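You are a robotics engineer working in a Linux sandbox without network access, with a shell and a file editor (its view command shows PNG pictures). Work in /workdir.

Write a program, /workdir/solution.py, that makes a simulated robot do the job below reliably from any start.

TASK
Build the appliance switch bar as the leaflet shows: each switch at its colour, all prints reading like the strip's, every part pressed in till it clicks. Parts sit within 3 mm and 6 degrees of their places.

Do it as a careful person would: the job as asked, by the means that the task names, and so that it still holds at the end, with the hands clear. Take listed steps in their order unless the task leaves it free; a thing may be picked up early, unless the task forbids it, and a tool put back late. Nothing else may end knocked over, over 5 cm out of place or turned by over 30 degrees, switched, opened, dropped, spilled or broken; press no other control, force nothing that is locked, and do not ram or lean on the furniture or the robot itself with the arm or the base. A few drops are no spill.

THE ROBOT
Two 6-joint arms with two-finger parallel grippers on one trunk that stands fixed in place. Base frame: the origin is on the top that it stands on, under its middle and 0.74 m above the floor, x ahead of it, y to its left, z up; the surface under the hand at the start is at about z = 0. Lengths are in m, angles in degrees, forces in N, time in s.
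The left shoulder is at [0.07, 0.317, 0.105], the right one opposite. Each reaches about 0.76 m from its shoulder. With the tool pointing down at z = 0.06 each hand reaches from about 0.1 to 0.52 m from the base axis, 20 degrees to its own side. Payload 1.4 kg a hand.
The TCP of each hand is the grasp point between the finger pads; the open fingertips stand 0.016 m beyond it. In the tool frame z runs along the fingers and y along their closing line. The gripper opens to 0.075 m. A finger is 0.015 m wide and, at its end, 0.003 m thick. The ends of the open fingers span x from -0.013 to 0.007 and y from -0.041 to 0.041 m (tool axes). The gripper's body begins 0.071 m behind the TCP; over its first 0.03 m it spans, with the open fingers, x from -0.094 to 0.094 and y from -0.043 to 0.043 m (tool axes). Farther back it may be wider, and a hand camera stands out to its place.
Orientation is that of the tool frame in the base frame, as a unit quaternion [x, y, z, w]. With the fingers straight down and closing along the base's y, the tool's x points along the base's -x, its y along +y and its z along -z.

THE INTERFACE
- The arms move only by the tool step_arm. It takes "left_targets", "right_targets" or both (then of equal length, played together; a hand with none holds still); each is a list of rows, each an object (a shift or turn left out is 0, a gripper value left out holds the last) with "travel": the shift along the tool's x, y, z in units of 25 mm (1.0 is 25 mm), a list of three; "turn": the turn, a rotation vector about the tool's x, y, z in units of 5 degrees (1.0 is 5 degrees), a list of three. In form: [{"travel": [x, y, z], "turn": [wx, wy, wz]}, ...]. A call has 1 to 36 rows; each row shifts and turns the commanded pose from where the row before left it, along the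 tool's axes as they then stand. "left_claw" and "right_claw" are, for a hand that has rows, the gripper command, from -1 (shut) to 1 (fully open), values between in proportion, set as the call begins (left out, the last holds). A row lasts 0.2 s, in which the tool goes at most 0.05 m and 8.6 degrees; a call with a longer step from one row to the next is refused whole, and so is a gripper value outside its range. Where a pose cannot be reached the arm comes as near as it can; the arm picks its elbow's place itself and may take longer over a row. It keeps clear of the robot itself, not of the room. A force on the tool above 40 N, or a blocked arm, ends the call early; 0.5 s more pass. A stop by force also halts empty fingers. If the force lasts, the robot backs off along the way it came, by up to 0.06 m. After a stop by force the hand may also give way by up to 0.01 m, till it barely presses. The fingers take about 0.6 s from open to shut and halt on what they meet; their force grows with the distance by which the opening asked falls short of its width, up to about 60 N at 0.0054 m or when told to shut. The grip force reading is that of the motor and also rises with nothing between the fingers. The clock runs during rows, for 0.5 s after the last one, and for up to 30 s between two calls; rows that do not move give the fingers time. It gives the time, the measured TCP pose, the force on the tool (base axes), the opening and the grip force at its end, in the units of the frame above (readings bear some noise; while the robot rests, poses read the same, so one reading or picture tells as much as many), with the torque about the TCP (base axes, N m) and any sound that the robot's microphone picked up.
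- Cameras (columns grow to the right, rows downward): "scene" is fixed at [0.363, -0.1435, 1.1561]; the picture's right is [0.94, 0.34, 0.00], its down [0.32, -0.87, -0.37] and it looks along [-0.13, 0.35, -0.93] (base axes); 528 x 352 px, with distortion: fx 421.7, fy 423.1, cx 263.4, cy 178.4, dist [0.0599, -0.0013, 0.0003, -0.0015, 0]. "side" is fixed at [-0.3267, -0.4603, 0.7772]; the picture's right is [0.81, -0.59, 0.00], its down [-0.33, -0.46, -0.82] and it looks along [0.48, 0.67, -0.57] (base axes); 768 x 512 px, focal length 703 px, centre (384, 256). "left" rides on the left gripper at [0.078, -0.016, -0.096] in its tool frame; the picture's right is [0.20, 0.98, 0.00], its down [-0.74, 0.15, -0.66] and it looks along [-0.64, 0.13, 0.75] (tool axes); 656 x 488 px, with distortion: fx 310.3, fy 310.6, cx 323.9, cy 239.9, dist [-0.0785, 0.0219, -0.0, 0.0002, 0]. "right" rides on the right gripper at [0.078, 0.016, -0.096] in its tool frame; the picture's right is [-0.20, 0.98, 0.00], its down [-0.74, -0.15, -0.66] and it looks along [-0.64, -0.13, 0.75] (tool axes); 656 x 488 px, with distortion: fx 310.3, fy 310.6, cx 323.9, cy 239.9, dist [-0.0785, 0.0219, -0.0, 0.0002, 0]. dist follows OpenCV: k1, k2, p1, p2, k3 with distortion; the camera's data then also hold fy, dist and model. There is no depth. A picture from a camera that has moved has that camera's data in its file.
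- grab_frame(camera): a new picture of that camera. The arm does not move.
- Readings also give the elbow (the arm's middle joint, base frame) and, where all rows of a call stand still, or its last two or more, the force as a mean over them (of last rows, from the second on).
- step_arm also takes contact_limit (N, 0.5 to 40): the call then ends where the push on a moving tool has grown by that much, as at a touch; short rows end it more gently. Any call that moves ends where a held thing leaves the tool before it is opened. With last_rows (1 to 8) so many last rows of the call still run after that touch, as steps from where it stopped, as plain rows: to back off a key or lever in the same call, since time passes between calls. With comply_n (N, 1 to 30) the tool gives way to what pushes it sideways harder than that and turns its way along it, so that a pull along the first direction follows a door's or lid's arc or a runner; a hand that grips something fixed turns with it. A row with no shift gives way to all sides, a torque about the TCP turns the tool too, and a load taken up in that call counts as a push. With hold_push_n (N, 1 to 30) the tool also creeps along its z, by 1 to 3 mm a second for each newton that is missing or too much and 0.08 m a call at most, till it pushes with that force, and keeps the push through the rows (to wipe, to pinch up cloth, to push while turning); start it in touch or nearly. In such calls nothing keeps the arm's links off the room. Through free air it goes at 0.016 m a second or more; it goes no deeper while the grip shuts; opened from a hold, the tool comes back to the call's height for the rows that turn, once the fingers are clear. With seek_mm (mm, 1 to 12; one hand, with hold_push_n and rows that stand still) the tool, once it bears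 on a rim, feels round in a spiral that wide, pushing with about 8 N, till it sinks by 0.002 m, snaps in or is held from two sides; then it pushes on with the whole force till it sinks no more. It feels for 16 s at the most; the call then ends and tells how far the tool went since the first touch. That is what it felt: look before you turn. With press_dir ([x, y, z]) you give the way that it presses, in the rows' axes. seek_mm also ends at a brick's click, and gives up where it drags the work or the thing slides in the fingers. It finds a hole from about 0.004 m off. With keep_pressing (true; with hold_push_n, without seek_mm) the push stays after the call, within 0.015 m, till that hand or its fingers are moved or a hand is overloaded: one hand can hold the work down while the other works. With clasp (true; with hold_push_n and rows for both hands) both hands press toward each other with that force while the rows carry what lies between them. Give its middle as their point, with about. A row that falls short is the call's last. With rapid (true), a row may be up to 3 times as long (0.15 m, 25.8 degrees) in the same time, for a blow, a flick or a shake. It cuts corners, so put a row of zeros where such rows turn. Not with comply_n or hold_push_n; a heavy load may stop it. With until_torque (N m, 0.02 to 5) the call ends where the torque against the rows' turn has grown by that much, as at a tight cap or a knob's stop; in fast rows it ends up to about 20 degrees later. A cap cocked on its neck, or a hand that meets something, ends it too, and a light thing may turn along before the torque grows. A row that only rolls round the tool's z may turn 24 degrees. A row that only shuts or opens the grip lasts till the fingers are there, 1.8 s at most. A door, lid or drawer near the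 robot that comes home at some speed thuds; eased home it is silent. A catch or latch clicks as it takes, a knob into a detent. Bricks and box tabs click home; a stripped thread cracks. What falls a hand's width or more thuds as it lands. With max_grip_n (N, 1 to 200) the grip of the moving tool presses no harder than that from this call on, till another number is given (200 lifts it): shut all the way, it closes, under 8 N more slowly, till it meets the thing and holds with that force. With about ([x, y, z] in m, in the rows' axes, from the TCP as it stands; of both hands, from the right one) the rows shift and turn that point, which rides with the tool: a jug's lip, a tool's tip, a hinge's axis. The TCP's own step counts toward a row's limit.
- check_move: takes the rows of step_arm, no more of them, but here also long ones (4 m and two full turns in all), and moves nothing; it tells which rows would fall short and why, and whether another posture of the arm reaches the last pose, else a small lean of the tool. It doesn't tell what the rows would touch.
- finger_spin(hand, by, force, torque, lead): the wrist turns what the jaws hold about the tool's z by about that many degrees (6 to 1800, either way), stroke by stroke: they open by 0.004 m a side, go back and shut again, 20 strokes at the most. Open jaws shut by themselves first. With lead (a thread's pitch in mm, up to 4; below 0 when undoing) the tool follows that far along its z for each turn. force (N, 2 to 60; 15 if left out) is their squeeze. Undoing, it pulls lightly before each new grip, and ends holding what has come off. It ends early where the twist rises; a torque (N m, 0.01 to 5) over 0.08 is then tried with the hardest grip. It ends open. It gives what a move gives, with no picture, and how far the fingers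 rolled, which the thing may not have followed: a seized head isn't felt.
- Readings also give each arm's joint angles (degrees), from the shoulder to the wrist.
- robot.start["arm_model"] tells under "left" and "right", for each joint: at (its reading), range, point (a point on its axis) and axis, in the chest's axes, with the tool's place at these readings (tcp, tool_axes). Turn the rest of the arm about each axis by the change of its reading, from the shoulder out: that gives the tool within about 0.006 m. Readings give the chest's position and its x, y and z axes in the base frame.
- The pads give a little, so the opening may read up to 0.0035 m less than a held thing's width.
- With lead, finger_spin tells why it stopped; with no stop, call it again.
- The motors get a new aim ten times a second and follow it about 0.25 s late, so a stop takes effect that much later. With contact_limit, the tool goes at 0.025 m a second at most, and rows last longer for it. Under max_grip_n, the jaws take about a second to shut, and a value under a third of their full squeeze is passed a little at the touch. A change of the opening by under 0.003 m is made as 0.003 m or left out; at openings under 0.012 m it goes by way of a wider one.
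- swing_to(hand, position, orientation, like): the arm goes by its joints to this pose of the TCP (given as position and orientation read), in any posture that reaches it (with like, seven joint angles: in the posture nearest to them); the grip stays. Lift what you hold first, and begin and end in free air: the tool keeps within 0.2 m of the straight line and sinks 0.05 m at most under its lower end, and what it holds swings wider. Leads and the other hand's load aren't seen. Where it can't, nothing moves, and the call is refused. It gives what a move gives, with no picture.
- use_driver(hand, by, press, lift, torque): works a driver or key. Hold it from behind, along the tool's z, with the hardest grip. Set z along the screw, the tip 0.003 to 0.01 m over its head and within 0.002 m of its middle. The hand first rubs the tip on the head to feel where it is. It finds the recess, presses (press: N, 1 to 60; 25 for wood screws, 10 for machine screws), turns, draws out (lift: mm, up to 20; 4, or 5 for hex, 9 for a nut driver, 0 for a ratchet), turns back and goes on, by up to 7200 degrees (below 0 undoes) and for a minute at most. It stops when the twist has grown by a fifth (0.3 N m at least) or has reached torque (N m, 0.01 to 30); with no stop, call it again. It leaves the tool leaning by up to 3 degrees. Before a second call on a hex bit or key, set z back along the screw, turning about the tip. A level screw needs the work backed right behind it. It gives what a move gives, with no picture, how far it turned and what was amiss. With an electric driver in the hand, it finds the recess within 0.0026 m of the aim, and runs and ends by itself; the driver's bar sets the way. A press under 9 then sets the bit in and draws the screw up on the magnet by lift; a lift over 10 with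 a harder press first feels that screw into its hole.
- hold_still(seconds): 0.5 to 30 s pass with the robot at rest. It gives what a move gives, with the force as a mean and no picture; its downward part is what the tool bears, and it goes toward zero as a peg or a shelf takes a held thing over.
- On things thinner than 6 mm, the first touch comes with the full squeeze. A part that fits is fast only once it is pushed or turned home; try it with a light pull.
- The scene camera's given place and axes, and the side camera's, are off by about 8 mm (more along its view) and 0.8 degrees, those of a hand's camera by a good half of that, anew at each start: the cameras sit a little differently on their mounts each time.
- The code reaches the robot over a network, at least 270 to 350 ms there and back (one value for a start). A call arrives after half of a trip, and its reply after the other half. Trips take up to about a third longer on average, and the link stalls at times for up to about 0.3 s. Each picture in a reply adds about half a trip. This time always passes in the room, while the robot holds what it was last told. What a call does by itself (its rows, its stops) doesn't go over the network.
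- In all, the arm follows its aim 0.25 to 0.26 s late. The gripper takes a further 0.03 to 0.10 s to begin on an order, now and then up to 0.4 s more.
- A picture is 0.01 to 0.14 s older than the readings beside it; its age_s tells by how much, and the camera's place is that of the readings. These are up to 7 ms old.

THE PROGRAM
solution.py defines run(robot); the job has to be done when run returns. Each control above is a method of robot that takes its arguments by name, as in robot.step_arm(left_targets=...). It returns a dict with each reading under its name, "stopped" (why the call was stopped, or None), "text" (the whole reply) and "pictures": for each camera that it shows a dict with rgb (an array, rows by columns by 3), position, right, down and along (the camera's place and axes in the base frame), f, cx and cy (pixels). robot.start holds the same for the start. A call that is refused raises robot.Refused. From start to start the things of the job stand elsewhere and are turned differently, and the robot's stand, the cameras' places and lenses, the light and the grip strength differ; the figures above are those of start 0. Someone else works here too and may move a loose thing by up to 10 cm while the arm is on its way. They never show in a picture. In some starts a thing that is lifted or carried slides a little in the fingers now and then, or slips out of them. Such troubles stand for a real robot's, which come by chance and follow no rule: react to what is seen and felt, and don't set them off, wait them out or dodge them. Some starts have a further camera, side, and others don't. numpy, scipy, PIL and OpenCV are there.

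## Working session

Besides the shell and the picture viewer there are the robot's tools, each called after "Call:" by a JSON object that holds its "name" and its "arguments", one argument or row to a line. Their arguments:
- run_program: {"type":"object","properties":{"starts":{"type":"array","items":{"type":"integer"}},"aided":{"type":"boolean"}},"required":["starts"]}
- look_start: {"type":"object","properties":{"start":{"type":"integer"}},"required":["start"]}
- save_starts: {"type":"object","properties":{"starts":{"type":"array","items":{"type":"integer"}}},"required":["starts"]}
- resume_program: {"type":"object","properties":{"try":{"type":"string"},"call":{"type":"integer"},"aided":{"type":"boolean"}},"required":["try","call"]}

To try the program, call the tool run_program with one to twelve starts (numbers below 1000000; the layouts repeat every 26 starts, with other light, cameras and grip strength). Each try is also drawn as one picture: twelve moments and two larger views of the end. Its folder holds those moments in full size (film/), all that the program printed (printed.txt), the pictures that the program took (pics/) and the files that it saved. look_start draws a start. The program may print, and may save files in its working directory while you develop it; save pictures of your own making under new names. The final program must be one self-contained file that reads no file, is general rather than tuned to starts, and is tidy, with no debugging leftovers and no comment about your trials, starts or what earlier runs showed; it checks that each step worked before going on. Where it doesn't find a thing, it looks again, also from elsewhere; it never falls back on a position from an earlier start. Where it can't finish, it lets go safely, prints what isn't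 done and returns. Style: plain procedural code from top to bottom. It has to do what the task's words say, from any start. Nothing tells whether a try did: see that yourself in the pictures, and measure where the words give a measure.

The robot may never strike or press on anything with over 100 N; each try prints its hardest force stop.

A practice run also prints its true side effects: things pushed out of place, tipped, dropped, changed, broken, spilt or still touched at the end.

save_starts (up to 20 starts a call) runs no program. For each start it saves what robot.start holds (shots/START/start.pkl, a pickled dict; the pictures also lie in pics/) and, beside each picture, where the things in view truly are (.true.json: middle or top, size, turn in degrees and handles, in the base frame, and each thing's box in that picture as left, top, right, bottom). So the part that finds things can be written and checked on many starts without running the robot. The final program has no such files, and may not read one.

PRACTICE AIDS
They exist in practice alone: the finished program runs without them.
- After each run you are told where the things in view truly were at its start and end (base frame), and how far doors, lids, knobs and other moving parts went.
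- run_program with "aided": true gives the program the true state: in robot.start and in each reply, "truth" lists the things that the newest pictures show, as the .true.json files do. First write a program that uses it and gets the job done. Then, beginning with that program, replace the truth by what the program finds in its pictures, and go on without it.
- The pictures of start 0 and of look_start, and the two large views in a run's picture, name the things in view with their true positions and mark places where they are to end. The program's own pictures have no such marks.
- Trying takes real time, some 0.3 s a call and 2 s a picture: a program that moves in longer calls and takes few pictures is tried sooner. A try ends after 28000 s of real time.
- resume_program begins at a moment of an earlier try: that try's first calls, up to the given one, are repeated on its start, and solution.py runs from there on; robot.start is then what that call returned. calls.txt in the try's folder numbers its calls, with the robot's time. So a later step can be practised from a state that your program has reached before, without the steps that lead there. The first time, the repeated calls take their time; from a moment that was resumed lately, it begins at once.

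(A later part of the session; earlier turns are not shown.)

```bash
cd /workdir; cat src/6_handling.py; cat src/4_search.py
```

```text
# ---------------------------------------------------------------- picking up and setting down

def is_empty(hand):
    return hand.width < max(hand.grasp.width - 9, 3)


def check_hold(hand, leeway=(0.4, 0.3, 0.4, 0.4, 0.5, 0.4), must_see=True):
    """Looks how the part sits in the fingers, where it may have slid."""
    part, view = hand.held, look(hand)
    if is_empty(hand):
        raise Trouble("the part has left the fingers")
    shape, screens, pads = SHAPES[part.kind], screens_for(view, part), view.tool @ shift(0, 0, 10)
    steady = align(view, shape, part.pose, pads, leeway, screens)
    slid = fit(view, shape, part.pose, pads, (3, 0.8, 3, 1.5, 6, 1.5), screens, 0.72)
    is_telling = part.kind not in FRAMES or not is_edge_on(view, slid.pose)
    result = slid if is_telling and slid.score > steady.score + 0.1 else steady
    dbg('  hold %.2f %.2f' % (steady.score, slid.score), 'n', result.count, 'w %.1f' % hand.width, untwist(inv(part.pose) @ result.pose))
    if result.score >= (0.2 if part.kind == "grommet" else 0.45):
        part.pose = result.pose
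        if part.kind in MODULES:
            read_module(view, part, screens)
        hand.grip = inv(view.tool) @ part.pose
        hand.grip[1, 3] *= part.kind != "grommet"
    elif must_see:
        raise Trouble("the part is not seen in the fingers")
    return view


def look_again(hand, part):
    """A close look before touching a part. Gives the view, or None if what it shows calls for a new plan."""
    before, kind, view = part.pose, part.kind, look(hand)
    there = refit(view, part, 0.35)
    dbg('  refit', there, '%.2f' % part.score, part.kind, untwist(inv(before) @ part.pose))
    if there is not None:
        there = reconsider(view, part, part.score * there) or there
    if there is False:
        forget(part)
    notice(view, part)
    if there is None:
        raise Trouble("the part is out of sight")
    change = untwist(inv(before) @ part.pose)
    return view if there and part.kind == kind and norm(change[:3]) < 7 and norm(change[3:]) < 12 else None


def pick_up(hand, part, grasp):
    call_on(hand)
    approach(hand, part.pose @ grasp.tool, grasp.opening)
    view = look_again(hand, part)
    if view is None:
        return
    tool = part.pose @ grasp.tool @ view.bias
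    glide(hand, tool)
    dbg('  arrive', tool_at(hand, hand.q)[:3, 3] - tool[:3, 3], 'dq', hand.q - hand.aim, 'q', hand.q.round(), 'gap', clearance(hand, hand.q[None], faces(surroundings(hand, part)), hand.width), job.reading[hand.name + '_contact_force'])
    if settle(hand, tool, 1.2) > 3:
        raise Trouble("the fingers did not get round the part")
    set_fingers(hand, 0, max_grip_n=40 if part.kind == "grommet" else 55)
    dbg('  grip', tool_at(hand, hand.q)[:3, 3] - tool[:3, 3], 'w %.1f' % hand.width, 'of', grasp.width, job.reading[hand.name + '_grasp_force'])
    hand.held, hand.grasp, hand.source, hand.tries, part.misses = part, grasp, tool @ inv(view.bias), 0, 0
    hand.grip = inv(tool_at(hand, hand.q) @ inv(view.bias)) @ part.pose
    hand.grip = shift(0, -(hand.grip @ grasp.tool)[1, 3], 0) @ hand.grip
    glide(hand, raised(tool, 18))
    check_hold(hand, (1.2, 0.7, 1.2, 1, 1, 1))


def let_go(hand, width, straight_back=0):
    """Opens the fingers and backs off."""
    hand.held.pose = tool_at(hand, hand.q) @ hand.grip
    hand.held = None
    set_fingers(hand, width)
    if straight_back:
        glide(hand, tool_at(hand, hand.q) @ shift(0, 0, -straight_back))
    glide(hand, hover_over(tool_at(hand, hand.q)))


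def push_over(frame):
    """Pushes a frame that stands on its long edge over, so that its faces change places. Gives the hand that did it."""
    move = 42 * frame.pose[:3, 2] * (1, 1, 0)
    spot = frame.pose[:3, 3] - move / 2 + (0, 0, 15)
    for _, hand, tool in touches(shift(*spot), any_leans(), 0, frame, [move, move / 2])[:1]:
        dbg('PUSH OVER', hand.name, spot, move)
        call_on(hand)
        approach(hand, tool, 0)
        for goal in (tool, shift(*move) @ tool, shift(*move) @ hover_over(tool)):
            glide(hand, goal)
        return hand
    raise Trouble("the frame can't be pushed over")


def set_down(hand, pose):
    part = hand.held
    approach(hand, pose @ inv(hand.grip))
    view = check_hold(hand, must_see=False)
    notice(view)
    if distance(faces(surroundings(hand)), carry(pose, SHAPES[part.kind].skin)).min() < -3:
        raise Trouble("the place is taken")
    pose = min((pose, pose @ turn("z", 180)), key=lambda each: norm(each - part.pose))
    tool = pose @ inv(hand.grip) @ view.bias
    glide(hand, tool)
    dbg('  down', tool_at(hand, hand.q)[:3, 3] - tool[:3, 3], job.reading[hand.name + '_contact_force'])
    hand.tries += 1
    if settle(hand, tool, 3) > 7 and hand.tries < 5:
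        raise Trouble("the part did not get to its place")
    let_go(hand, hand.grasp.opening, 20 * topples(part, pose))
    if topples(part, pose):
        hand = push_over(part) if part.kind in FRAMES else hand
        forget(part)
        set_fingers(hand, 75)
        notice(look(hand))


def put_back(hand):
    """Sets the held part down where it came from, or as far above that as it now needs."""
    planes, points = faces(surroundings(hand)), carry(hand.source, load_points(hand))
    height = max(0, -points[:, 2].min())
    while height < 40 and distance(planes, points + (0, 0, height)).min() < -1.5:
        height += 1
    set_down(hand, raised(hand.source @ hand.grip, height))


def shove(part):
    """Slides a part that the fingers can't get round along the bench, and looks where it has got to."""
    hand, tool, move = choose_shove(part)
    dbg('SHOVE', part.kind, part.pose[:3, 3], hand.name, move)
    call_on(hand)
    approach(hand, tool, 0)
    before, view = part.pose, look_again(hand, part)
    if view is not None:
        tool = shift(*(part.pose - before)[:2, 3], 0) @ tool @ view.bias
        glide(hand, tool)
        if settle(hand, tool, 1.5) > 4:
            raise Trouble("the fingers did not get behind the part")
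        part.pose, part.misses = shift(*move * 40 / norm(move)) @ part.pose, 0
        glide(hand, shift(*move) @ tool, 0.15)
        glide(hand, shift(*0.9 * move) @ hover_over(tool))
        set_fingers(hand, 75)
        look_again(hand, part)


# ---------------------------------------------------------------- fitting

def count_fitted():
    return sum(part.fitted for part in job.parts)


def has_clicked():
    return job.clicks > count_fitted()


def line_up(hand, pose, tip):
    """Brings the held part to a pose, by pictures that show both it and the bar."""
    reach = 120 if hand.held.kind in FRAMES else 0 if hand.held.kind == "grommet" else 19
    for attempt in range(5):
        view = look(hand) if hand.held.kind == "grommet" else check_hold(hand)
        tool = pose @ inv(hand.grip) @ view.bias
        error = untwist(inv(pose @ shift(*tip)) @ hand.held.pose @ shift(*tip))
        dbg('  line', np.round(error, 1).tolist(), view.placed)
        if abs(error[5]) > 90 and reach:
            raise Trouble("the print runs the other way")
        worst = max(norm(error[:2]), abs(error[2]) / 3, abs(np.radians(error[5])) * reach)
        if attempt == 4 or view.placed and worst < 0.7:
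            return
        if norm(error[:3]) > 3 or norm(error[3:5]) > 2:
            glide(hand, tool)
            settle(hand, tool, 0.7)
        else:
            nudge(hand, carry(hand.grip, tip), -pose[:3, :3] @ error[:3] * (1, 1, 0.5), error[5] * (reach > 0))


def push_till_click(hand, most):
    """Pushes down on what the hand touches, harder and harder till one more part has clicked, and eases off."""
    anchor(hand)
    start = tool_at(hand, hand.aim)
    for depth in range(5, 55, 5):
        if has_clicked() or job.reading[hand.name + "_contact_force"][2] > most:
            break
        glide(hand, raised(start, -depth))
        dbg('   push', depth, 'f %.1f' % job.reading[hand.name + "_contact_force"][2], 'moved', tool_at(hand, hand.q)[:3, 3] - start[:3, 3])
    glide(hand, start, 0.15, lead=0)


def feel_for_opening(hand):
    down = -tool_at(hand, hand.q)[2, :3]
    step(hand, [np.eye(4)] * 3, hold_push_n=6, seek_mm=4, press_dir=down.tolist())
    hand.anchored = False


def lower(hand, seat, depth, feel):
    """Lowers the lined-up part into its seat. Where it stands on a rim it is not forced but lifted again."""
    start, read = tool_at(hand, hand.aim), tool_at(hand, hand.q)
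    level = read[2, 3] - (hand.held.pose[2, 3] - seat[2, 3])
    for height in (depth - 10, -1) if depth > 15 else (-1,):
        glide(hand, raised(start, level + height - read[2, 3]), 0.15)
        blocked = level + height + (5.5 if hand.held.kind == "grommet" else 4)
        dbg('   enter', height, 'reached %.1f' % (tool_at(hand, hand.q)[2, 3] - level), (tool_at(hand, hand.q) - read)[:2, 3], job.reading[hand.name + '_contact_force'])
        if feel and tool_at(hand, hand.q)[2, 3] > blocked:
            feel_for_opening(hand)
            dbg('   SEEK reached %.1f' % (tool_at(hand, hand.q)[2, 3] - level), (tool_at(hand, hand.q) - read)[:2, 3], job.reading[hand.name + '_contact_force'])
            start = raised(tool_at(hand, hand.q), start[2, 3] - tool_at(hand, hand.q)[2, 3])
        if tool_at(hand, hand.q)[2, 3] > blocked and not has_clicked():
            dbg('   BLOCKED')
            glide(hand, start)
            return False
    return True


def insert(hand, seat):
    """Puts the held part into its seat, pushes it and lets go."""
    part = hand.held
    depth = {"grommet": STEM + 2, "grid": 7, "plate": 13}.get(part.kind, BODY)
    approach(hand, seat @ inv(hand.grip))
    hand.tries += 1
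    if part.kind == "grommet":
        check_hold(hand, (1, 0.5, 1, 1, 3, 1))
    for attempt in range(3):
        aside = job.random.normal(0, 0.8 if part.kind == "grommet" else 0.3, 2) * (attempt > 0)
        line_up(hand, shift(*aside, depth + 3) @ seat, (0, 0, -depth * (part.kind not in FRAMES)))
        if lower(hand, seat, depth, part.kind in FRAMES or part.kind in MODULES and attempt == 2):
            push_till_click(hand, 19)
            dbg('  FITTED', part.kind, job.clicks, 'of', count_fitted() + 1)
            return let_go(hand, hand.grasp.width + 5)
    raise Trouble("the part did not go in")


def is_in_seat(hand, part, seat):
    view = look(hand)
    result = fit(view, SHAPES[part.kind], seat, seat, (2, 2, 4, 3, 3, 3), screens_for(view, part))
    error = untwist(inv(seat) @ result.pose)
    dbg('  SEATED', part.kind, job.clicks, '%.2f' % result.score, error)
    seen = result.score > (0.3 if part.kind == "grommet" else 0.5)
    return seen and norm(error[:2]) < 3 and error[2] < 5 and norm(error[3:5]) < 10


def press(part, seat, along):
    """Presses a part that is in its seat with the fingertips, on either side of any opening or rocker."""
    sizes = {"grommet": (CAP, 0), "grid": (GRID_THICK, 41), "plate": (PLATE_THICK, 46)}
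    top, width = sizes.get(part.kind, (FLANGE, 30.5))
    spin, tilt = lattice(np.arange(0, 360, 180 if width else 15), (0, -10, 10, -20, 20)).T
    for _, hand, tool in touches(seat @ shift(along, 0, top + 1.5), turn("z", spin) @ turn("y", tilt), width, part)[:1]:
        dbg('PRESS', part.kind, along)
        call_on(hand)
        approach(hand, tool, width)
        tool = tool @ look(hand).bias
        glide(hand, raised(tool, 4))
        settle(hand, raised(tool, 4), 1)
        glide(hand, raised(tool, -1))
        push_till_click(hand, 25)
        rise(hand)


def rise(hand):
    """Gets a hand that is near the work clear of it."""
    tool = tool_at(hand, hand.q)
    if tool[2, 3] < 90:
        anchor(hand)
        for goal in (hover_over(tool), raised(tool, 35)):
            q = joints_for(hand, goal)
            if slack(q) > -3 and first_refused(hand, [np.clip(q, LIMITS[:, 0], LIMITS[:, 1])]) is None:
                return glide(hand, goal)
        follow(hand, [hand.q - (0, 7, 0, 0, 0, 0)], 0.5)


# ---------------------------------------------------------------- looking round

def park(hand):
    """Folds the arm where it is, then swings it aside."""
    anchor(hand)
    follow(hand, [np.r_[hand.aim[0], FOLDED[1:5], hand.aim[5]], hand.aside])


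def make_room_for(hand):
    other = job.hands["right" if hand.name == "left" else "left"]
    if np.abs(other.q - other.aside).max() > 5:
        travel(other, other.aside)


def reach_any(hand, postures):
    """Goes to the first of some postures that there is a clear way to."""
    for q in postures[:4]:
        try:
            travel(hand, q, 75)
            return True
        except Trouble:
            continue
    return False


def viewpoints(hand, target, ranges, margin=20):
    """Clear postures from which the hand's camera sees a point, the nearest first."""
    angle, tilt, reach = lattice(np.arange(0, 360, 15), (-25, -12, 0, 12, 25), ranges).T
    sight = np.outer(reach, (-0.33, 0.05 * hand.side, 0.94)) + hand.mount[:3, 3]
    q = joints_for(hand, shift(*target) @ turn("z", angle) @ turn("y", tilt) @ DOWN @ shift(*-sight.T))
    q = q[slack(q) > 1]
    if len(q):
        planes = faces(surroundings(hand))
        q = q[clearance(hand, q, planes, 75, load_points(hand)) > margin]
        eyes = (tool_at(hand, q) @ hand.mount)[:, :3, 3]
        q = q[[not hidden(planes, [np.add(target, (0, 0, 20))], eye)[0] for eye in eyes]]
    return q[np.argsort(norm((q - hand.q) * EFFORT, axis=1))]


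def view_from(hand, q):
    """The view that the hand's camera would have in a posture, without its picture."""
    tool = tool_at(hand, q)
    return Record(camera=tool @ hand.mount, lens=hand.lens, size=hand.size, screens=carry(tool, gripper_solids(75)))


def find_bar():
    """Finds the bar roughly, and with that where the arms stand in its frame."""
    hand = job.hands["left"]
    for swing in (None, -10, -45, 25):
        if swing is None:
            view = make_view(take_picture("scene"))
        else:
            follow(hand, [np.array([swing, -25, 115, 85, 0, 0.0])])
            view = make_view(take_picture("left"), hand.read @ hand.mount)
        result = search_bar(view)
        if result is not None and result.score > 0.4:
            heading = np.degrees(np.arctan2(result.pose[1, 0], result.pose[0, 0]))
            level = shift(*result.pose[:2, 3], 0) @ turn("z", heading)
            for each in job.hands.values():
                each.stand, each.errors, each.doubt = inv(level) @ each.foot, 0 * ERROR_SIZES, np.diag(ERROR_SIZES ** 2)
                # The tool itself is nearly where it is read, whatever the joints' offsets.
                q = np.array([0, 15, 100, 65, 0, 0.0])
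                learn(each, q, tool_at(each, q), np.diag(np.square([14, 14, 5, 30, 30, 30])))
            if calibrate_arm(hand):
                return
    raise Trouble("the bar was not found")


def calibrate_arm(hand):
    """Looks at the bar from unlike postures."""
    make_room_for(hand)
    nearest = np.clip(hand.stand[0, 3], -70, 100)
    tried, sights = [], 0
    for attempt in range(10):
        target = (nearest + (job.random.uniform(-50, 50) if attempt else 0), 0, 40)
        q = viewpoints(hand, target, (190, 230) if attempt < 5 else (190, 240, 290), 25 if sights else 45 - 2 * attempt)
        if len(q):
            novelty = np.min([norm(q - old, axis=1) for old in tried], 0) if tried else -norm(q[:, 4:], axis=1)
            reach_any(hand, q[np.argsort(0.2 * norm(q - hand.q, axis=1) - np.minimum(novelty, 70))])
            tried.append(hand.q)
            sights += look(hand).placed
            hand.calibrated = sights >= 2
        if sights == 4:
            break
    hand.usable = hand.calibrated
    return hand.calibrated


def call_on(hand):
    """Readies an arm for work."""
    make_room_for(hand)
    if not hand.calibrated and not calibrate_arm(hand):
        raise Trouble("the %s arm can't see the bar" % hand.name)


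def explore(found, around=None, fallen=None):
    """Looks over the bench, or the part of it round a place, till found() holds.
    Failing that, the pictures are searched for a part of the fallen kind in any pose."""
    cells = lattice(np.arange(BENCH[0] + 20, BENCH[1] - 40, 30), np.arange(BENCH[2] + 50, BENCH[3] - 20, 30), [20])
    if around is not None:
        cells = cells[norm(cells[:, :2] - around[:2], axis=1) < 130]
    cells[distance(BAR.planes, cells) < 8, 2] = 62
    for hand in job.hands.values():
        cells = cells[distance(faces(arm_solids(hand, hand.q)[:5]), cells) > 8]
    views = []
    for hand, reach in zip(job.hands.values(), (570, 520)):
        for _ in range(20):
            mine = norm(cells[:, :2] - hand.stand[:2, 3], axis=1) < reach
            if found() or not mine.any():
                break
            if not hand.calibrated and not calibrate_arm(hand):
                break
            make_room_for(hand)
            first = np.argmin(np.where(mine, norm(cells - tool_at(hand, hand.q)[:3, 3], axis=1), np.inf))
            target = cells[mine & (norm(cells - cells[first], axis=1) < 150)].mean(0)
            choices = viewpoints(hand, target, (240, 280))[:60]
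            if not len(choices):
                choices = viewpoints(hand, cells[first], (180, 240, 300))[:60]
            gains = [in_plain_sight(view_from(hand, q), cells).sum() for q in choices]
            if reach_any(hand, choices[np.argsort(-np.divide(gains, 150 + norm((choices - hand.q) * EFFORT, axis=1)))]):
                view = look(hand)
                notice(view)
                view.edge_maps.clear()
                views.append(view)
                seen = in_plain_sight(view, cells) & ~hidden(faces([*BAR.solids, *LEAFLETS]), cells, view.camera[:3, 3])
            else:
                seen = np.zeros(len(cells), bool)
            cells = cells[~seen & ((np.arange(len(cells)) != first) | (seen.sum() > 3))]
    if views and fallen in (*MODULES, "grommet") and not found():
        fits = []
        for view in views:
            fits += [(view, part) for part in search_fallen(view, fallen, screens_for(view)) if is_new(part)]
            view.edge_maps.clear()
        if fits:
            view, part = max(fits, key=lambda pair: pair[1].score)
            adopt(view, [part])
        dbg('  FALLEN', fallen, found() and (job.parts[-1].pose[:3, 3], job.parts[-1].pose[2, :3], job.parts[-1].score))
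    return found()


def get_ready(robot):
    job.robot, job.reading = robot, robot.start
    for name in ("left", "right"):
        set_up_hand(name)
    take_reading(robot.start)
    for hand in job.hands.values():
        view = make_view(robot.start["pictures"][hand.name])
        hand.lens, hand.size = view.lens, view.size
        known = calibrate_mount(hand, view)
        park(hand)
        if not known:
            calibrate_mount(hand, make_view(take_picture(hand.name)))
    find_bar()
    # The frames are looked for on the rack first. Like every part, they are taken only where they are then seen.
    job.parts += [new_part(kind, pose, 0) for kind, pose in RACK_PLACES.items()]
```

Call:
{"name": "run_program", "arguments": {
  "starts": [400,401,402,403,404,405,406,407,408,409,410,411],
  "aided": false
}}

```text
start 400: the program ran to its end; ended at 1128 s after 574 calls; force stops 0; side effects: none; picture: runs/057_start400/film.png
truly, at the start (base frame, m): cable grommet middle [0.28, 0.032, 0.008], turned -111.0 degrees; cable grommet middle [0.196, 0.202, 0.008], turned -129.0 degrees; grid frame middle [0.42, 0.465, 0.017], turned -90.0 degrees; red oven switch module middle [0.267, 0.125, 0.012], turned -75.0 degrees; blue fridge switch module middle [0.357, 0.646, 0.012], turned -50.0 degrees; green washer switch module middle [0.199, 0.494, 0.012], turned -7.0 degrees; yellow hood switch module middle [0.236, 0.636, 0.012], turned -64.0 degrees; fuse module middle [0.357, 0.718, 0.012], turned 165.0 degrees; fuse module middle [0.053, 0.487, 0.012], turned 68.0 degrees; fuse module middle [0.424, -0.086, 0.012], turned -86.0 degrees; fuse module middle [0.131, 0.723, 0.012], turned 24.0 degrees; clip-on face plate middle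 [0.42, 0.155, 0.017], turned -90.0 degrees; red tap valve middle [0.415, -0.25, 0.035], turned -90.0 degrees; cross handle middle [0.33, -0.265, 0.007], turned -100.0 degrees; blue tap valve middle [0.415, -0.18, 0.035], turned -90.0 degrees; spout bush middle [0.33, -0.175, 0.011], turned -90.0 degrees
truly, at the end (base frame, m): cable grommet middle [0.285, 0.37, 0.024], turned -67.0 degrees; grid frame middle [0.285, 0.31, 0.053], turned -90.0 degrees; red oven switch module middle [0.285, 0.401, 0.053], turned -90.0 degrees; blue fridge switch module middle [0.285, 0.349, 0.053], turned -90.0 degrees; green washer switch module middle [0.285, 0.297, 0.053], turned -90.0 degrees; yellow hood switch module middle [0.285, 0.245, 0.053], turned -90.0 degrees; fuse module middle [0.285, 0.271, 0.052], turned -90.0 degrees; fuse module middle [0.285, 0.375, 0.052], turned -90.0 degrees; fuse module middle [0.285, 0.219, 0.052], turned -90.0 degrees; fuse module middle [0.285, 0.323, 0.052], turned -90.0 degrees; clip-on face plate middle [0.285, 0.31, 0.062], turned -90.0 degrees; pillar base ring middle [0.245, -0.275, 0.004], turned -90.0 degrees; cross handle middle [0.33, -0.265, 0.007], turned -100.0 degrees; blue index button middle [0.245, -0.2, 0.008], turned -90.0 degrees; spout bush middle [0.33, -0.175, 0.011], turned -90.0 degrees; red tap valve middle [0.415, -0.25, 0.035], turned -90.0 degrees

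start 401: the program ran to its end; ended at 1272 s after 631 calls; force stops 0; side effects: none; picture: runs/057_start401/film.png
truly, at the start (base frame, m): cable grommet middle [0.351, -0.124, 0.008], turned -108.0 degrees; cable grommet middle [0.321, -0.008, 0.008], turned -79.0 degrees; grid frame middle [0.42, 0.465, 0.017], turned -90.0 degrees; red oven switch module middle [0.219, 0.095, 0.012], turned -127.0 degrees; blue fridge switch module middle [0.31, 0.601, 0.012], turned 63.0 degrees; green washer switch module middle [0.365, 0.47, 0.012], turned -128.0 degrees; yellow hood switch module middle [0.036, 0.628, 0.012], turned -68.0 degrees; fuse module middle [0.391, 0.702, 0.012], turned 146.0 degrees; fuse module middle [0.088, 0.546, 0.012], turned -8.0 degrees; fuse module middle [0.203, -0.067, 0.012], turned -92.0 degrees; fuse module middle [0.131, 0.387, 0.012], turned -63.0 degrees; clip-on face plate middle [0.42, 0.155, 0.017], turned -90.0 degrees; red tap valve middle [0.415, -0.25, 0.035], turned -90.0 degrees; cross handle middle [0.33, -0.265, 0.007], turned -100.0 degrees; blue tap valve middle [0.415, -0.18, 0.035], turned -90.0 degrees; spout bush middle [0.33, -0.175, 0.011], turned -90.0 degrees
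truly, at the end (base frame, m): cable grommet middle [0.285, 0.37, 0.024], turned 25.0 degrees; cable grommet middle [0.285, 0.25, 0.024], turned -35.0 degrees; grid frame middle [0.285, 0.31, 0.053], turned -90.0 degrees; red oven switch module middle [0.285, 0.401, 0.053], turned -90.0 degrees; blue fridge switch module middle [0.285, 0.349, 0.053], turned -90.0 degrees; green washer switch module middle [0.285, 0.297, 0.053], turned -90.0 degrees; yellow hood switch module middle [0.285, 0.245, 0.053], turned -90.0 degrees; fuse module middle [0.285, 0.323, 0.052], turned -90.0 degrees; fuse module middle [0.285, 0.375, 0.052], turned -90.0 degrees; fuse module middle [0.285, 0.219, 0.052], turned -90.0 degrees; fuse module middle [0.285, 0.271, 0.052], turned -90.0 degrees; clip-on face plate middle [0.285, 0.31, 0.062], turned -90.0 degrees; pillar base ring middle [0.245, -0.275, 0.004], turned -90.0 degrees; cross handle middle [0.33, -0.265, 0.007], turned -100.0 degrees; blue index button middle [0.245, -0.2, 0.008], turned -90.0 degrees; spout bush middle [0.33, -0.175, 0.011], turned -90.0 degrees
Trying again, as the fingers did not get round the part.
Trying again, as the fingers did not get round the part.
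Trying again, as the fingers did not get round the part.
Trying again, as no clear way for the arm.
Trying again, as no clear way for the arm.
Trying again, as no clear way for the arm.
Trying again, as no clear way for the arm.
Trying again, as no clear way for the arm.
Trying again, as no clear way for the arm.
Trying again, as no clear way for the arm.
Trying again, as the arm fell short.
Trying again, as no clear way for the arm.
Trying again, as no clear way for the arm.
Trying again, as no clear way for the arm.

start 402: the program ran to its end; ended at 1119 s after 549 calls; force stops 0; side effects: none; picture: runs/057_start402/film.png
truly, at the start (base frame, m): cable grommet middle [0.201, 0.227, 0.008], turned 150.0 degrees; cable grommet middle [0.272, -0.008, 0.008], turned -129.0 degrees; grid frame middle [0.42, 0.465, 0.017], turned -90.0 degrees; red oven switch module middle [0.209, 0.04, 0.012], turned 20.0 degrees; blue fridge switch module middle [0.153, 0.629, 0.012], turned -72.0 degrees; green washer switch module middle [0.318, 0.545, 0.012], turned 60.0 degrees; yellow hood switch module middle [0.228, 0.634, 0.012], turned -3.0 degrees; fuse module middle [0.179, 0.378, 0.012], turned -17.0 degrees; fuse module middle [0.345, 0.693, 0.012], turned -73.0 degrees; fuse module middle [0.323, -0.07, 0.012], turned -96.0 degrees; fuse module middle [0.1, 0.7, 0.012], turned 47.0 degrees; clip-on face plate middle [0.42, 0.155, 0.017], turned -90.0 degrees; red tap valve middle [0.415, -0.25, 0.035], turned -90.0 degrees; cross handle middle [0.33, -0.265, 0.007], turned -100.0 degrees; blue tap valve middle [0.415, -0.18, 0.035], turned -90.0 degrees; spout bush middle [0.33, -0.175, 0.011], turned -90.0 degrees
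truly, at the end (base frame, m): cable grommet middle [0.285, 0.37, 0.024], turned -83.0 degrees; grid frame middle [0.285, 0.31, 0.053], turned -90.0 degrees; red oven switch module middle [0.285, 0.401, 0.053], turned -90.0 degrees; blue fridge switch module middle [0.285, 0.349, 0.053], turned -90.0 degrees; green washer switch module middle [0.285, 0.297, 0.053], turned -90.0 degrees; yellow hood switch module middle [0.285, 0.245, 0.053], turned -90.0 degrees; fuse module middle [0.285, 0.375, 0.052], turned -90.0 degrees; fuse module middle [0.285, 0.323, 0.052], turned -90.0 degrees; fuse module middle [0.285, 0.219, 0.052], turned -90.0 degrees; fuse module middle [0.285, 0.271, 0.052], turned -90.0 degrees; clip-on face plate middle [0.285, 0.31, 0.062], turned -90.0 degrees; pillar base ring middle [0.245, -0.275, 0.004], turned -90.0 degrees; cross handle middle [0.33, -0.265, 0.007], turned -100.0 degrees; blue index button middle [0.245, -0.2, 0.008], turned -90.0 degrees; spout bush middle [0.33, -0.175, 0.011], turned -90.0 degrees; red tap valve middle [0.415, -0.25, 0.035], turned -90.0 degrees

start 403: the program ran to its end; ended at 1236 s after 619 calls; force stops 0; side effects: none; picture: runs/057_start403/film.png
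truly, at the start (base frame, m): cable grommet middle [0.246, -0.063, 0.008], turned 52.0 degrees; cable grommet middle [0.337, 0.002, 0.008], turned -151.0 degrees; grid frame middle [0.42, 0.465, 0.017], turned -90.0 degrees; red oven switch module middle [0.202, 0.155, 0.012], turned 113.0 degrees; blue fridge switch module middle [0.288, 0.535, 0.012], turned 135.0 degrees; green washer switch module middle [0.359, 0.493, 0.012], turned -13.0 degrees; yellow hood switch module middle [0.229, 0.73, 0.012], turned -177.0 degrees; fuse module middle [0.105, 0.556, 0.012], turned -6.0 degrees; fuse module middle [0.372, 0.646, 0.012], turned -80.0 degrees; fuse module middle [0.29, 0.063, 0.012], turned -107.0 degrees; fuse module middle [0.165, 0.319, 0.012], turned -41.0 degrees; clip-on face plate middle [0.42, 0.155, 0.017], turned -90.0 degrees; red tap valve middle [0.415, -0.25, 0.035], turned -90.0 degrees; cross handle middle [0.33, -0.265, 0.007], turned -100.0 degrees; blue tap valve middle [0.415, -0.18, 0.035], turned -90.0 degrees; spout bush middle [0.33, -0.175, 0.011], turned -90.0 degrees
truly, at the end (base frame, m): cable grommet middle [0.285, 0.37, 0.024], turned 128.0 degrees; cable grommet middle [0.285, 0.25, 0.024], turned -106.0 degrees; grid frame middle [0.285, 0.31, 0.053], turned -90.0 degrees; red oven switch module middle [0.285, 0.401, 0.053], turned -90.0 degrees; blue fridge switch module middle [0.285, 0.349, 0.053], turned -90.0 degrees; green washer switch module middle [0.285, 0.297, 0.053], turned -90.0 degrees; yellow hood switch module middle [0.285, 0.245, 0.053], turned -90.0 degrees; fuse module middle [0.285, 0.323, 0.052], turned -90.0 degrees; fuse module middle [0.285, 0.271, 0.052], turned -90.0 degrees; fuse module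 middle [0.285, 0.219, 0.052], turned -90.0 degrees; fuse module middle [0.285, 0.375, 0.052], turned -90.0 degrees; clip-on face plate middle [0.285, 0.31, 0.062], turned -90.0 degrees; pillar base ring middle [0.245, -0.275, 0.004], turned -90.0 degrees; cross handle middle [0.33, -0.265, 0.007], turned -100.0 degrees; blue index button middle [0.245, -0.2, 0.008], turned -90.0 degrees; spout bush middle [0.33, -0.175, 0.011], turned -90.0 degrees

start 404: the program ran to its end; ended at 1478 s after 773 calls; force stops 0; side effects: none; picture: runs/057_start404/film.png
truly, at the start (base frame, m): cable grommet middle [0.027, 0.094, 0.008], turned -73.0 degrees; cable grommet middle [0.139, -0.019, 0.008], turned -61.0 degrees; grid frame middle [0.37, 0.315, 0.017], turned -90.0 degrees; red oven switch module middle [0.281, -0.135, 0.012], turned 142.0 degrees; blue fridge switch module middle [0.223, 0.477, 0.012], turned 146.0 degrees; green washer switch module middle [0.157, 0.303, 0.012], turned -46.0 degrees; yellow hood switch module middle [0.291, 0.547, 0.012], turned -3.0 degrees; fuse module middle [0.098, 0.488, 0.012], turned -155.0 degrees; fuse module middle [0.278, 0.341, 0.012], turned -172.0 degrees; fuse module middle [0.317, 0.089, 0.012], turned -18.0 degrees; fuse module middle [0.035, 0.565, 0.012], turned 130.0 degrees; clip-on face plate middle [0.37, 0.005, 0.017], turned -90.0 degrees; blue tap valve middle [0.365, -0.33, 0.035], turned -90.0 degrees; red tap valve middle [0.365, -0.4, 0.035], turned -90.0 degrees; spout bush middle [0.28, -0.325, 0.011], turned -90.0 degrees; leaflet middle [0.534, 0.425, 0.133], turned -90.0 degrees
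truly, at the end (base frame, m): cable grommet middle [0.235, 0.22, 0.024], turned 104.0 degrees; cable grommet middle [0.235, 0.1, 0.024], turned -27.0 degrees; grid frame middle [0.235, 0.16, 0.053], turned -90.0 degrees; red oven switch module middle [0.235, 0.251, 0.053], turned -90.0 degrees; blue fridge switch module middle [0.235, 0.199, 0.053], turned -90.0 degrees; green washer switch module middle [0.235, 0.147, 0.053], turned -90.0 degrees; yellow hood switch module middle [0.235, 0.095, 0.053], turned -90.0 degrees; fuse module middle [0.235, 0.173, 0.052], turned -90.0 degrees; fuse module middle [0.235, 0.225, 0.052], turned -90.0 degrees; fuse module middle [0.235, 0.069, 0.052], turned -90.0 degrees; fuse module middle [0.235, 0.121, 0.052], turned -89.0 degrees; clip-on face plate middle [0.235, 0.16, 0.062], turned -90.0 degrees; spout bush middle [0.28, -0.325, 0.011], turned -90.0 degrees; valve shroud middle [0.205, -0.275, 0.017], turned -90.0 degrees; blue tap valve middle [0.365, -0.33, 0.035], turned -90.0 degrees; blue index button middle [0.195, -0.35, 0.008], turned -90.0 degrees
Trying again, as the arm fell short.
Trying again, as the part did not go in.
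Trying again, as the part did not go in.
Trying again, as the fingers did not get round the part.

start 405: the program ran to its end; ended at 1229 s after 589 calls; force stops 0; side effects: none; picture: runs/057_start405/film.png
truly, at the start (base frame, m): cable grommet middle [0.228, -0.212, 0.008], turned -10.0 degrees; cable grommet middle [0.212, -0.131, 0.008], turned -151.0 degrees; grid frame middle [0.37, 0.315, 0.017], turned -90.0 degrees; red oven switch module middle [0.157, 0.05, 0.012], turned 24.0 degrees; blue fridge switch module middle [0.211, 0.503, 0.012], turned -143.0 degrees; green washer switch module middle [0.067, 0.535, 0.012], turned 3.0 degrees; yellow hood switch module middle [0.324, 0.551, 0.012], turned 64.0 degrees; fuse module middle [0.311, 0.143, 0.012], turned -5.0 degrees; fuse module middle [0.127, 0.526, 0.012], turned 84.0 degrees; fuse module middle [0.122, -0.076, 0.012], turned -6.0 degrees; fuse module middle [0.104, 0.428, 0.012], turned -148.0 degrees; clip-on face plate middle [0.37, 0.005, 0.017], turned -90.0 degrees; blue tap valve middle [0.365, -0.33, 0.035], turned -90.0 degrees; red tap valve middle [0.365, -0.4, 0.035], turned -90.0 degrees; spout bush middle [0.28, -0.325, 0.011], turned -90.0 degrees; leaflet middle [0.534, 0.425, 0.133], turned -90.0 degrees
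truly, at the end (base frame, m): cable grommet middle [0.235, 0.22, 0.024], turned 16.0 degrees; cable grommet middle [0.235, 0.1, 0.024], turned -76.0 degrees; grid frame middle [0.235, 0.16, 0.053], turned -90.0 degrees; red oven switch module middle [0.235, 0.251, 0.053], turned -90.0 degrees; blue fridge switch module middle [0.235, 0.199, 0.053], turned -90.0 degrees; green washer switch module middle [0.235, 0.147, 0.053], turned -90.0 degrees; yellow hood switch module middle [0.235, 0.095, 0.053], turned -90.0 degrees; fuse module middle [0.235, 0.069, 0.052], turned -90.0 degrees; fuse module middle [0.235, 0.173, 0.052], turned -90.0 degrees; fuse module middle [0.235, 0.121, 0.052], turned -90.0 degrees; fuse module middle [0.235, 0.225, 0.052], turned -90.0 degrees; clip-on face plate middle [0.235, 0.16, 0.062], turned -90.0 degrees; spout bush middle [0.28, -0.325, 0.011], turned -90.0 degrees; valve shroud middle [0.205, -0.275, 0.017], turned -90.0 degrees; blue tap valve middle [0.365, -0.33, 0.035], turned -90.0 degrees; blue index button middle [0.195, -0.35, 0.008], turned -90.0 degrees
Trying again, as no clear way for the arm.

start 406: the program ran to its end; ended at 1226 s after 605 calls; force stops 0; side effects: none; picture: runs/057_start406/film.png
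truly, at the start (base frame, m): cable grommet middle [0.145, 0.23, 0.008], turned 62.0 degrees; cable grommet middle [0.211, 0.227, 0.008], turned 52.0 degrees; grid frame middle [0.42, 0.465, 0.017], turned -90.0 degrees; red oven switch module middle [0.084, 0.062, 0.012], turned 78.0 degrees; blue fridge switch module middle [0.275, 0.573, 0.012], turned 180.0 degrees; green washer switch module middle [0.394, 0.688, 0.012], turned -106.0 degrees; yellow hood switch module middle [0.189, 0.542, 0.012], turned -128.0 degrees; fuse module middle [0.166, 0.442, 0.012], turned -179.0 degrees; fuse module middle [0.183, 0.633, 0.012], turned 93.0 degrees; fuse module middle [0.435, -0.03, 0.012], turned -170.0 degrees; fuse module middle [0.285, 0.75, 0.012], turned 108.0 degrees; clip-on face plate middle [0.42, 0.155, 0.017], turned -90.0 degrees; red tap valve middle [0.415, -0.25, 0.035], turned -90.0 degrees; cross handle middle [0.33, -0.265, 0.007], turned -100.0 degrees; blue tap valve middle [0.415, -0.18, 0.035], turned -90.0 degrees; spout bush middle [0.33, -0.175, 0.011], turned -90.0 degrees
truly, at the end (base frame, m): cable grommet middle [0.285, 0.37, 0.024], turned 63.0 degrees; cable grommet middle [0.285, 0.25, 0.024], turned 51.0 degrees; grid frame middle [0.285, 0.31, 0.053], turned -90.0 degrees; red oven switch module middle [0.285, 0.401, 0.053], turned -90.0 degrees; blue fridge switch module middle [0.285, 0.349, 0.053], turned -90.0 degrees; green washer switch module middle [0.285, 0.297, 0.053], turned -90.0 degrees; yellow hood switch module middle [0.285, 0.245, 0.053], turned -90.0 degrees; fuse module middle [0.285, 0.375, 0.052], turned -90.0 degrees; fuse module middle [0.285, 0.323, 0.052], turned -90.0 degrees; fuse module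 middle [0.285, 0.219, 0.052], turned -90.0 degrees; fuse module middle [0.285, 0.271, 0.052], turned -90.0 degrees; clip-on face plate middle [0.285, 0.31, 0.062], turned -90.0 degrees; pillar base ring middle [0.245, -0.275, 0.004], turned -90.0 degrees; cross handle middle [0.33, -0.265, 0.007], turned -100.0 degrees; blue index button middle [0.245, -0.2, 0.008], turned -90.0 degrees; spout bush middle [0.33, -0.175, 0.011], turned -90.0 degrees

start 407: the program ran to its end; ended at 1377 s after 656 calls; force stops 0; side effects: none; picture: runs/057_start407/film.png
truly, at the start (base frame, m): cable grommet middle [0.415, -0.299, 0.008], turned -47.0 degrees; cable grommet middle [0.191, -0.089, 0.008], turned 111.0 degrees; grid frame middle [0.42, 0.265, 0.017], turned -90.0 degrees; red oven switch module middle [0.339, -0.287, 0.012], turned -149.0 degrees; blue fridge switch module middle [0.294, 0.294, 0.012], turned 23.0 degrees; green washer switch module middle [0.167, 0.305, 0.012], turned -98.0 degrees; yellow hood switch module middle [0.428, 0.53, 0.012], turned -71.0 degrees; fuse module middle [0.144, 0.218, 0.012], turned -156.0 degrees; fuse module middle [0.135, 0.134, 0.012], turned 82.0 degrees; fuse module middle [0.279, -0.072, 0.012], turned 174.0 degrees; fuse module middle [0.262, 0.466, 0.012], turned 89.0 degrees; clip-on face plate middle [0.419, -0.05, 0.017], turned -91.0 degrees; blue tap valve middle [0.415, -0.38, 0.035], turned -90.0 degrees; spout bush middle [0.33, -0.375, 0.011], turned -90.0 degrees; valve shroud middle [0.255, -0.325, 0.017], turned -90.0 degrees; red tap valve middle [0.415, -0.45, 0.035], turned -90.0 degrees
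truly, at the end (base frame, m): cable grommet middle [0.285, 0.17, 0.024], turned -108.0 degrees; cable grommet middle [0.285, 0.05, 0.024], turned -173.0 degrees; grid frame middle [0.285, 0.11, 0.053], turned -90.0 degrees; red oven switch module middle [0.285, 0.201, 0.053], turned -90.0 degrees; blue fridge switch module middle [0.285, 0.149, 0.053], turned -90.0 degrees; green washer switch module middle [0.285, 0.097, 0.053], turned -90.0 degrees; yellow hood switch module middle [0.285, 0.045, 0.053], turned -90.0 degrees; fuse module middle [0.285, 0.175, 0.052], turned -90.0 degrees; fuse module middle [0.285, 0.123, 0.052], turned -90.0 degrees; fuse module middle [0.285, 0.019, 0.052], turned -90.0 degrees; fuse module middle [0.285, 0.071, 0.052], turned -90.0 degrees; clip-on face plate middle [0.285, 0.11, 0.062], turned -90.0 degrees; valve shroud middle [0.255, -0.325, 0.017], turned -90.0 degrees; spout bush middle [0.33, -0.375, 0.011], turned -90.0 degrees; blue index button middle [0.245, -0.4, 0.008], turned -90.0 degrees; blue tap valve middle [0.415, -0.38, 0.035], turned -90.0 degrees

start 408: the program ran to its end; ended at 1177 s after 572 calls; force stops 0; side effects: none; picture: runs/057_start408/film.png
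truly, at the start (base frame, m): cable grommet middle [0.269, -0.035, 0.008], turned -57.0 degrees; cable grommet middle [0.327, 0.089, 0.008], turned -161.0 degrees; grid frame middle [0.42, 0.465, 0.017], turned -90.0 degrees; red oven switch module middle [0.259, 0.082, 0.012], turned 168.0 degrees; blue fridge switch module middle [0.337, 0.606, 0.012], turned 158.0 degrees; green washer switch module middle [0.284, 0.686, 0.012], turned -102.0 degrees; yellow hood switch module middle [0.275, 0.517, 0.012], turned 30.0 degrees; fuse module middle [0.139, 0.472, 0.012], turned 46.0 degrees; fuse module middle [0.414, 0.669, 0.012], turned -2.0 degrees; fuse module middle [0.363, -0.077, 0.012], turned 57.0 degrees; fuse module middle [0.251, 0.592, 0.012], turned 48.0 degrees; clip-on face plate middle [0.42, 0.155, 0.017], turned -90.0 degrees; red tap valve middle [0.415, -0.25, 0.035], turned -90.0 degrees; cross handle middle [0.33, -0.265, 0.007], turned -100.0 degrees; blue tap valve middle [0.415, -0.18, 0.035], turned -90.0 degrees; spout bush middle [0.33, -0.175, 0.011], turned -90.0 degrees
truly, at the end (base frame, m): cable grommet middle [0.285, 0.37, 0.024], turned 4.0 degrees; cable grommet middle [0.285, 0.25, 0.024], turned -114.0 degrees; grid frame middle [0.285, 0.31, 0.053], turned -90.0 degrees; red oven switch module middle [0.285, 0.401, 0.053], turned -90.0 degrees; blue fridge switch module middle [0.285, 0.349, 0.053], turned -90.0 degrees; green washer switch module middle [0.285, 0.297, 0.053], turned -90.0 degrees; yellow hood switch module middle [0.285, 0.245, 0.053], turned -90.0 degrees; fuse module middle [0.285, 0.375, 0.052], turned -90.0 degrees; fuse module middle [0.285, 0.271, 0.052], turned -90.0 degrees; fuse module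 middle [0.285, 0.219, 0.052], turned -90.0 degrees; fuse module middle [0.285, 0.323, 0.052], turned -90.0 degrees; clip-on face plate middle [0.285, 0.31, 0.062], turned -90.0 degrees; pillar base ring middle [0.245, -0.275, 0.004], turned -90.0 degrees; cross handle middle [0.33, -0.265, 0.007], turned -100.0 degrees; blue index button middle [0.245, -0.2, 0.008], turned -90.0 degrees; spout bush middle [0.33, -0.175, 0.011], turned -90.0 degrees

start 409: the program ran to its end; ended at 1116 s after 566 calls; force stops 0; side effects: none; picture: runs/057_start409/film.png
truly, at the start (base frame, m): cable grommet middle [0.169, 0.238, 0.008], turned 169.0 degrees; cable grommet middle [0.286, 0.03, 0.008], turned -85.0 degrees; grid frame middle [0.42, 0.465, 0.017], turned -90.0 degrees; red oven switch module middle [0.343, -0.048, 0.012], turned -95.0 degrees; blue fridge switch module middle [0.206, 0.314, 0.012], turned 167.0 degrees; green washer switch module middle [0.28, 0.702, 0.012], turned -45.0 degrees; yellow hood switch module middle [0.039, 0.613, 0.012], turned 172.0 degrees; fuse module middle [0.236, 0.532, 0.012], turned 59.0 degrees; fuse module middle [0.135, 0.621, 0.012], turned -3.0 degrees; fuse module middle [0.255, 0.109, 0.012], turned -18.0 degrees; fuse module middle [0.306, 0.563, 0.012], turned 75.0 degrees; clip-on face plate middle [0.42, 0.155, 0.017], turned -90.0 degrees; red tap valve middle [0.415, -0.25, 0.035], turned -90.0 degrees; cross handle middle [0.33, -0.265, 0.007], turned -100.0 degrees; blue tap valve middle [0.415, -0.18, 0.035], turned -90.0 degrees; spout bush middle [0.33, -0.175, 0.011], turned -90.0 degrees
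truly, at the end (base frame, m): cable grommet middle [0.285, 0.37, 0.024], turned 155.0 degrees; cable grommet middle [0.285, 0.25, 0.024], turned -42.0 degrees; grid frame middle [0.285, 0.31, 0.053], turned -90.0 degrees; red oven switch module middle [0.285, 0.401, 0.053], turned -90.0 degrees; blue fridge switch module middle [0.285, 0.349, 0.053], turned -90.0 degrees; green washer switch module middle [0.285, 0.297, 0.053], turned -90.0 degrees; yellow hood switch module middle [0.285, 0.245, 0.053], turned -90.0 degrees; fuse module middle [0.285, 0.375, 0.052], turned -90.0 degrees; fuse module middle [0.285, 0.323, 0.052], turned -90.0 degrees; fuse module middle [0.285, 0.219, 0.052], turned -90.0 degrees; fuse module middle [0.285, 0.271, 0.052], turned -90.0 degrees; clip-on face plate middle [0.285, 0.31, 0.062], turned -90.0 degrees; pillar base ring middle [0.245, -0.275, 0.004], turned -90.0 degrees; cross handle middle [0.33, -0.265, 0.007], turned -100.0 degrees; blue index button middle [0.245, -0.2, 0.008], turned -90.0 degrees; spout bush middle [0.33, -0.175, 0.011], turned -90.0 degrees
Trying again, as the arm was stopped: stopped in row 7 (left hand): the held thing left the tool; the commanded pose is now the measured one.

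start 410: the program ran to its end; ended at 1161 s after 572 calls; force stops 0; side effects: none; picture: runs/057_start410/film.png
truly, at the start (base frame, m): cable grommet middle [0.217, 0.251, 0.008], turned 15.0 degrees; cable grommet middle [0.172, 0.136, 0.008], turned 107.0 degrees; grid frame middle [0.42, 0.465, 0.017], turned -90.0 degrees; red oven switch module middle [0.362, 0.298, 0.012], turned 177.0 degrees; blue fridge switch module middle [0.125, 0.661, 0.012], turned -62.0 degrees; green washer switch module middle [0.262, 0.719, 0.012], turned 98.0 degrees; yellow hood switch module middle [0.224, 0.526, 0.012], turned -2.0 degrees; fuse module middle [0.324, 0.612, 0.012], turned -177.0 degrees; fuse module middle [0.209, 0.656, 0.012], turned -14.0 degrees; fuse module middle [0.281, 0.022, 0.012], turned -135.0 degrees; fuse module middle [0.372, 0.706, 0.012], turned -8.0 degrees; clip-on face plate middle [0.42, 0.155, 0.017], turned -90.0 degrees; red tap valve middle [0.415, -0.25, 0.035], turned -90.0 degrees; cross handle middle [0.33, -0.265, 0.007], turned -100.0 degrees; blue tap valve middle [0.415, -0.18, 0.035], turned -90.0 degrees; spout bush middle [0.33, -0.175, 0.011], turned -90.0 degrees
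truly, at the end (base frame, m): cable grommet middle [0.285, 0.37, 0.024], turned 13.0 degrees; cable grommet middle [0.285, 0.25, 0.024], turned 165.0 degrees; grid frame middle [0.285, 0.31, 0.053], turned -90.0 degrees; red oven switch module middle [0.285, 0.401, 0.053], turned -90.0 degrees; blue fridge switch module middle [0.285, 0.349, 0.053], turned -90.0 degrees; green washer switch module middle [0.285, 0.297, 0.053], turned -90.0 degrees; yellow hood switch module middle [0.285, 0.245, 0.053], turned -90.0 degrees; fuse module middle [0.285, 0.375, 0.052], turned -90.0 degrees; fuse module middle [0.285, 0.323, 0.052], turned -90.0 degrees; fuse module middle [0.285, 0.219, 0.052], turned -90.0 degrees; fuse module middle [0.285, 0.271, 0.052], turned -90.0 degrees; clip-on face plate middle [0.285, 0.31, 0.062], turned -90.0 degrees; pillar base ring middle [0.245, -0.275, 0.004], turned -90.0 degrees; cross handle middle [0.33, -0.265, 0.007], turned -100.0 degrees; blue index button middle [0.245, -0.2, 0.008], turned -90.0 degrees; spout bush middle [0.33, -0.175, 0.011], turned -90.0 degrees
Trying again, as no clear way for the arm.
Trying again, as the arm was stopped: stopped in row 6 (left hand): the held thing left the tool; the commanded pose is now the measured one.
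Trying again, as the arm was stopped: stopped in row 17 (left hand): the held thing left the tool; the commanded pose is now the measured one.

start 411: the program ran to its end; ended at 1193 s after 594 calls; force stops 0; side effects: none; picture: runs/057_start411/film.png
truly, at the start (base frame, m): cable grommet middle [0.357, 0.342, 0.008], turned -57.0 degrees; cable grommet middle [0.179, 0.218, 0.008], turned 100.0 degrees; grid frame middle [0.42, 0.465, 0.017], turned -90.0 degrees; red oven switch module middle [0.379, -0.122, 0.012], turned 13.0 degrees; blue fridge switch module middle [0.182, 0.367, 0.012], turned -112.0 degrees; green washer switch module middle [0.057, 0.649, 0.012], turned 59.0 degrees; yellow hood switch module middle [0.121, 0.474, 0.012], turned -107.0 degrees; fuse module middle [0.278, 0.509, 0.012], turned -80.0 degrees; fuse module middle [0.294, 0.716, 0.012], turned 121.0 degrees; fuse module middle [0.311, 0.044, 0.012], turned 179.0 degrees; fuse module middle [0.287, 0.587, 0.012], turned -139.0 degrees; clip-on face plate middle [0.42, 0.155, 0.017], turned -90.0 degrees; red tap valve middle [0.415, -0.25, 0.035], turned -90.0 degrees; cross handle middle [0.33, -0.265, 0.007], turned -100.0 degrees; blue tap valve middle [0.415, -0.18, 0.035], turned -90.0 degrees; spout bush middle [0.33, -0.175, 0.011], turned -90.0 degrees
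truly, at the end (base frame, m): cable grommet middle [0.285, 0.37, 0.024], turned -57.0 degrees; cable grommet middle [0.285, 0.25, 0.024], turned 102.0 degrees; grid frame middle [0.285, 0.31, 0.053], turned -90.0 degrees; red oven switch module middle [0.285, 0.401, 0.053], turned -90.0 degrees; blue fridge switch module middle [0.285, 0.349, 0.053], turned -90.0 degrees; green washer switch module middle [0.285, 0.297, 0.053], turned -90.0 degrees; yellow hood switch module middle [0.285, 0.245, 0.053], turned -90.0 degrees; fuse module middle [0.285, 0.323, 0.052], turned -90.0 degrees; fuse module middle [0.285, 0.375, 0.052], turned -90.0 degrees; fuse module middle [0.285, 0.219, 0.052], turned -90.0 degrees; fuse module middle [0.285, 0.271, 0.052], turned -90.0 degrees; clip-on face plate middle [0.285, 0.31, 0.062], turned -90.0 degrees; pillar base ring middle [0.245, -0.275, 0.004], turned -90.0 degrees; cross handle middle [0.33, -0.265, 0.007], turned -100.0 degrees; blue index button middle [0.245, -0.2, 0.008], turned -90.0 degrees; spout bush middle [0.33, -0.175, 0.011], turned -90.0 degrees
Trying again, as the fingers did not get round the part.
Trying again, as the arm was stopped: stopped in row 5 (left hand): the held thing left the tool; the commanded pose is now the measured one.
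```

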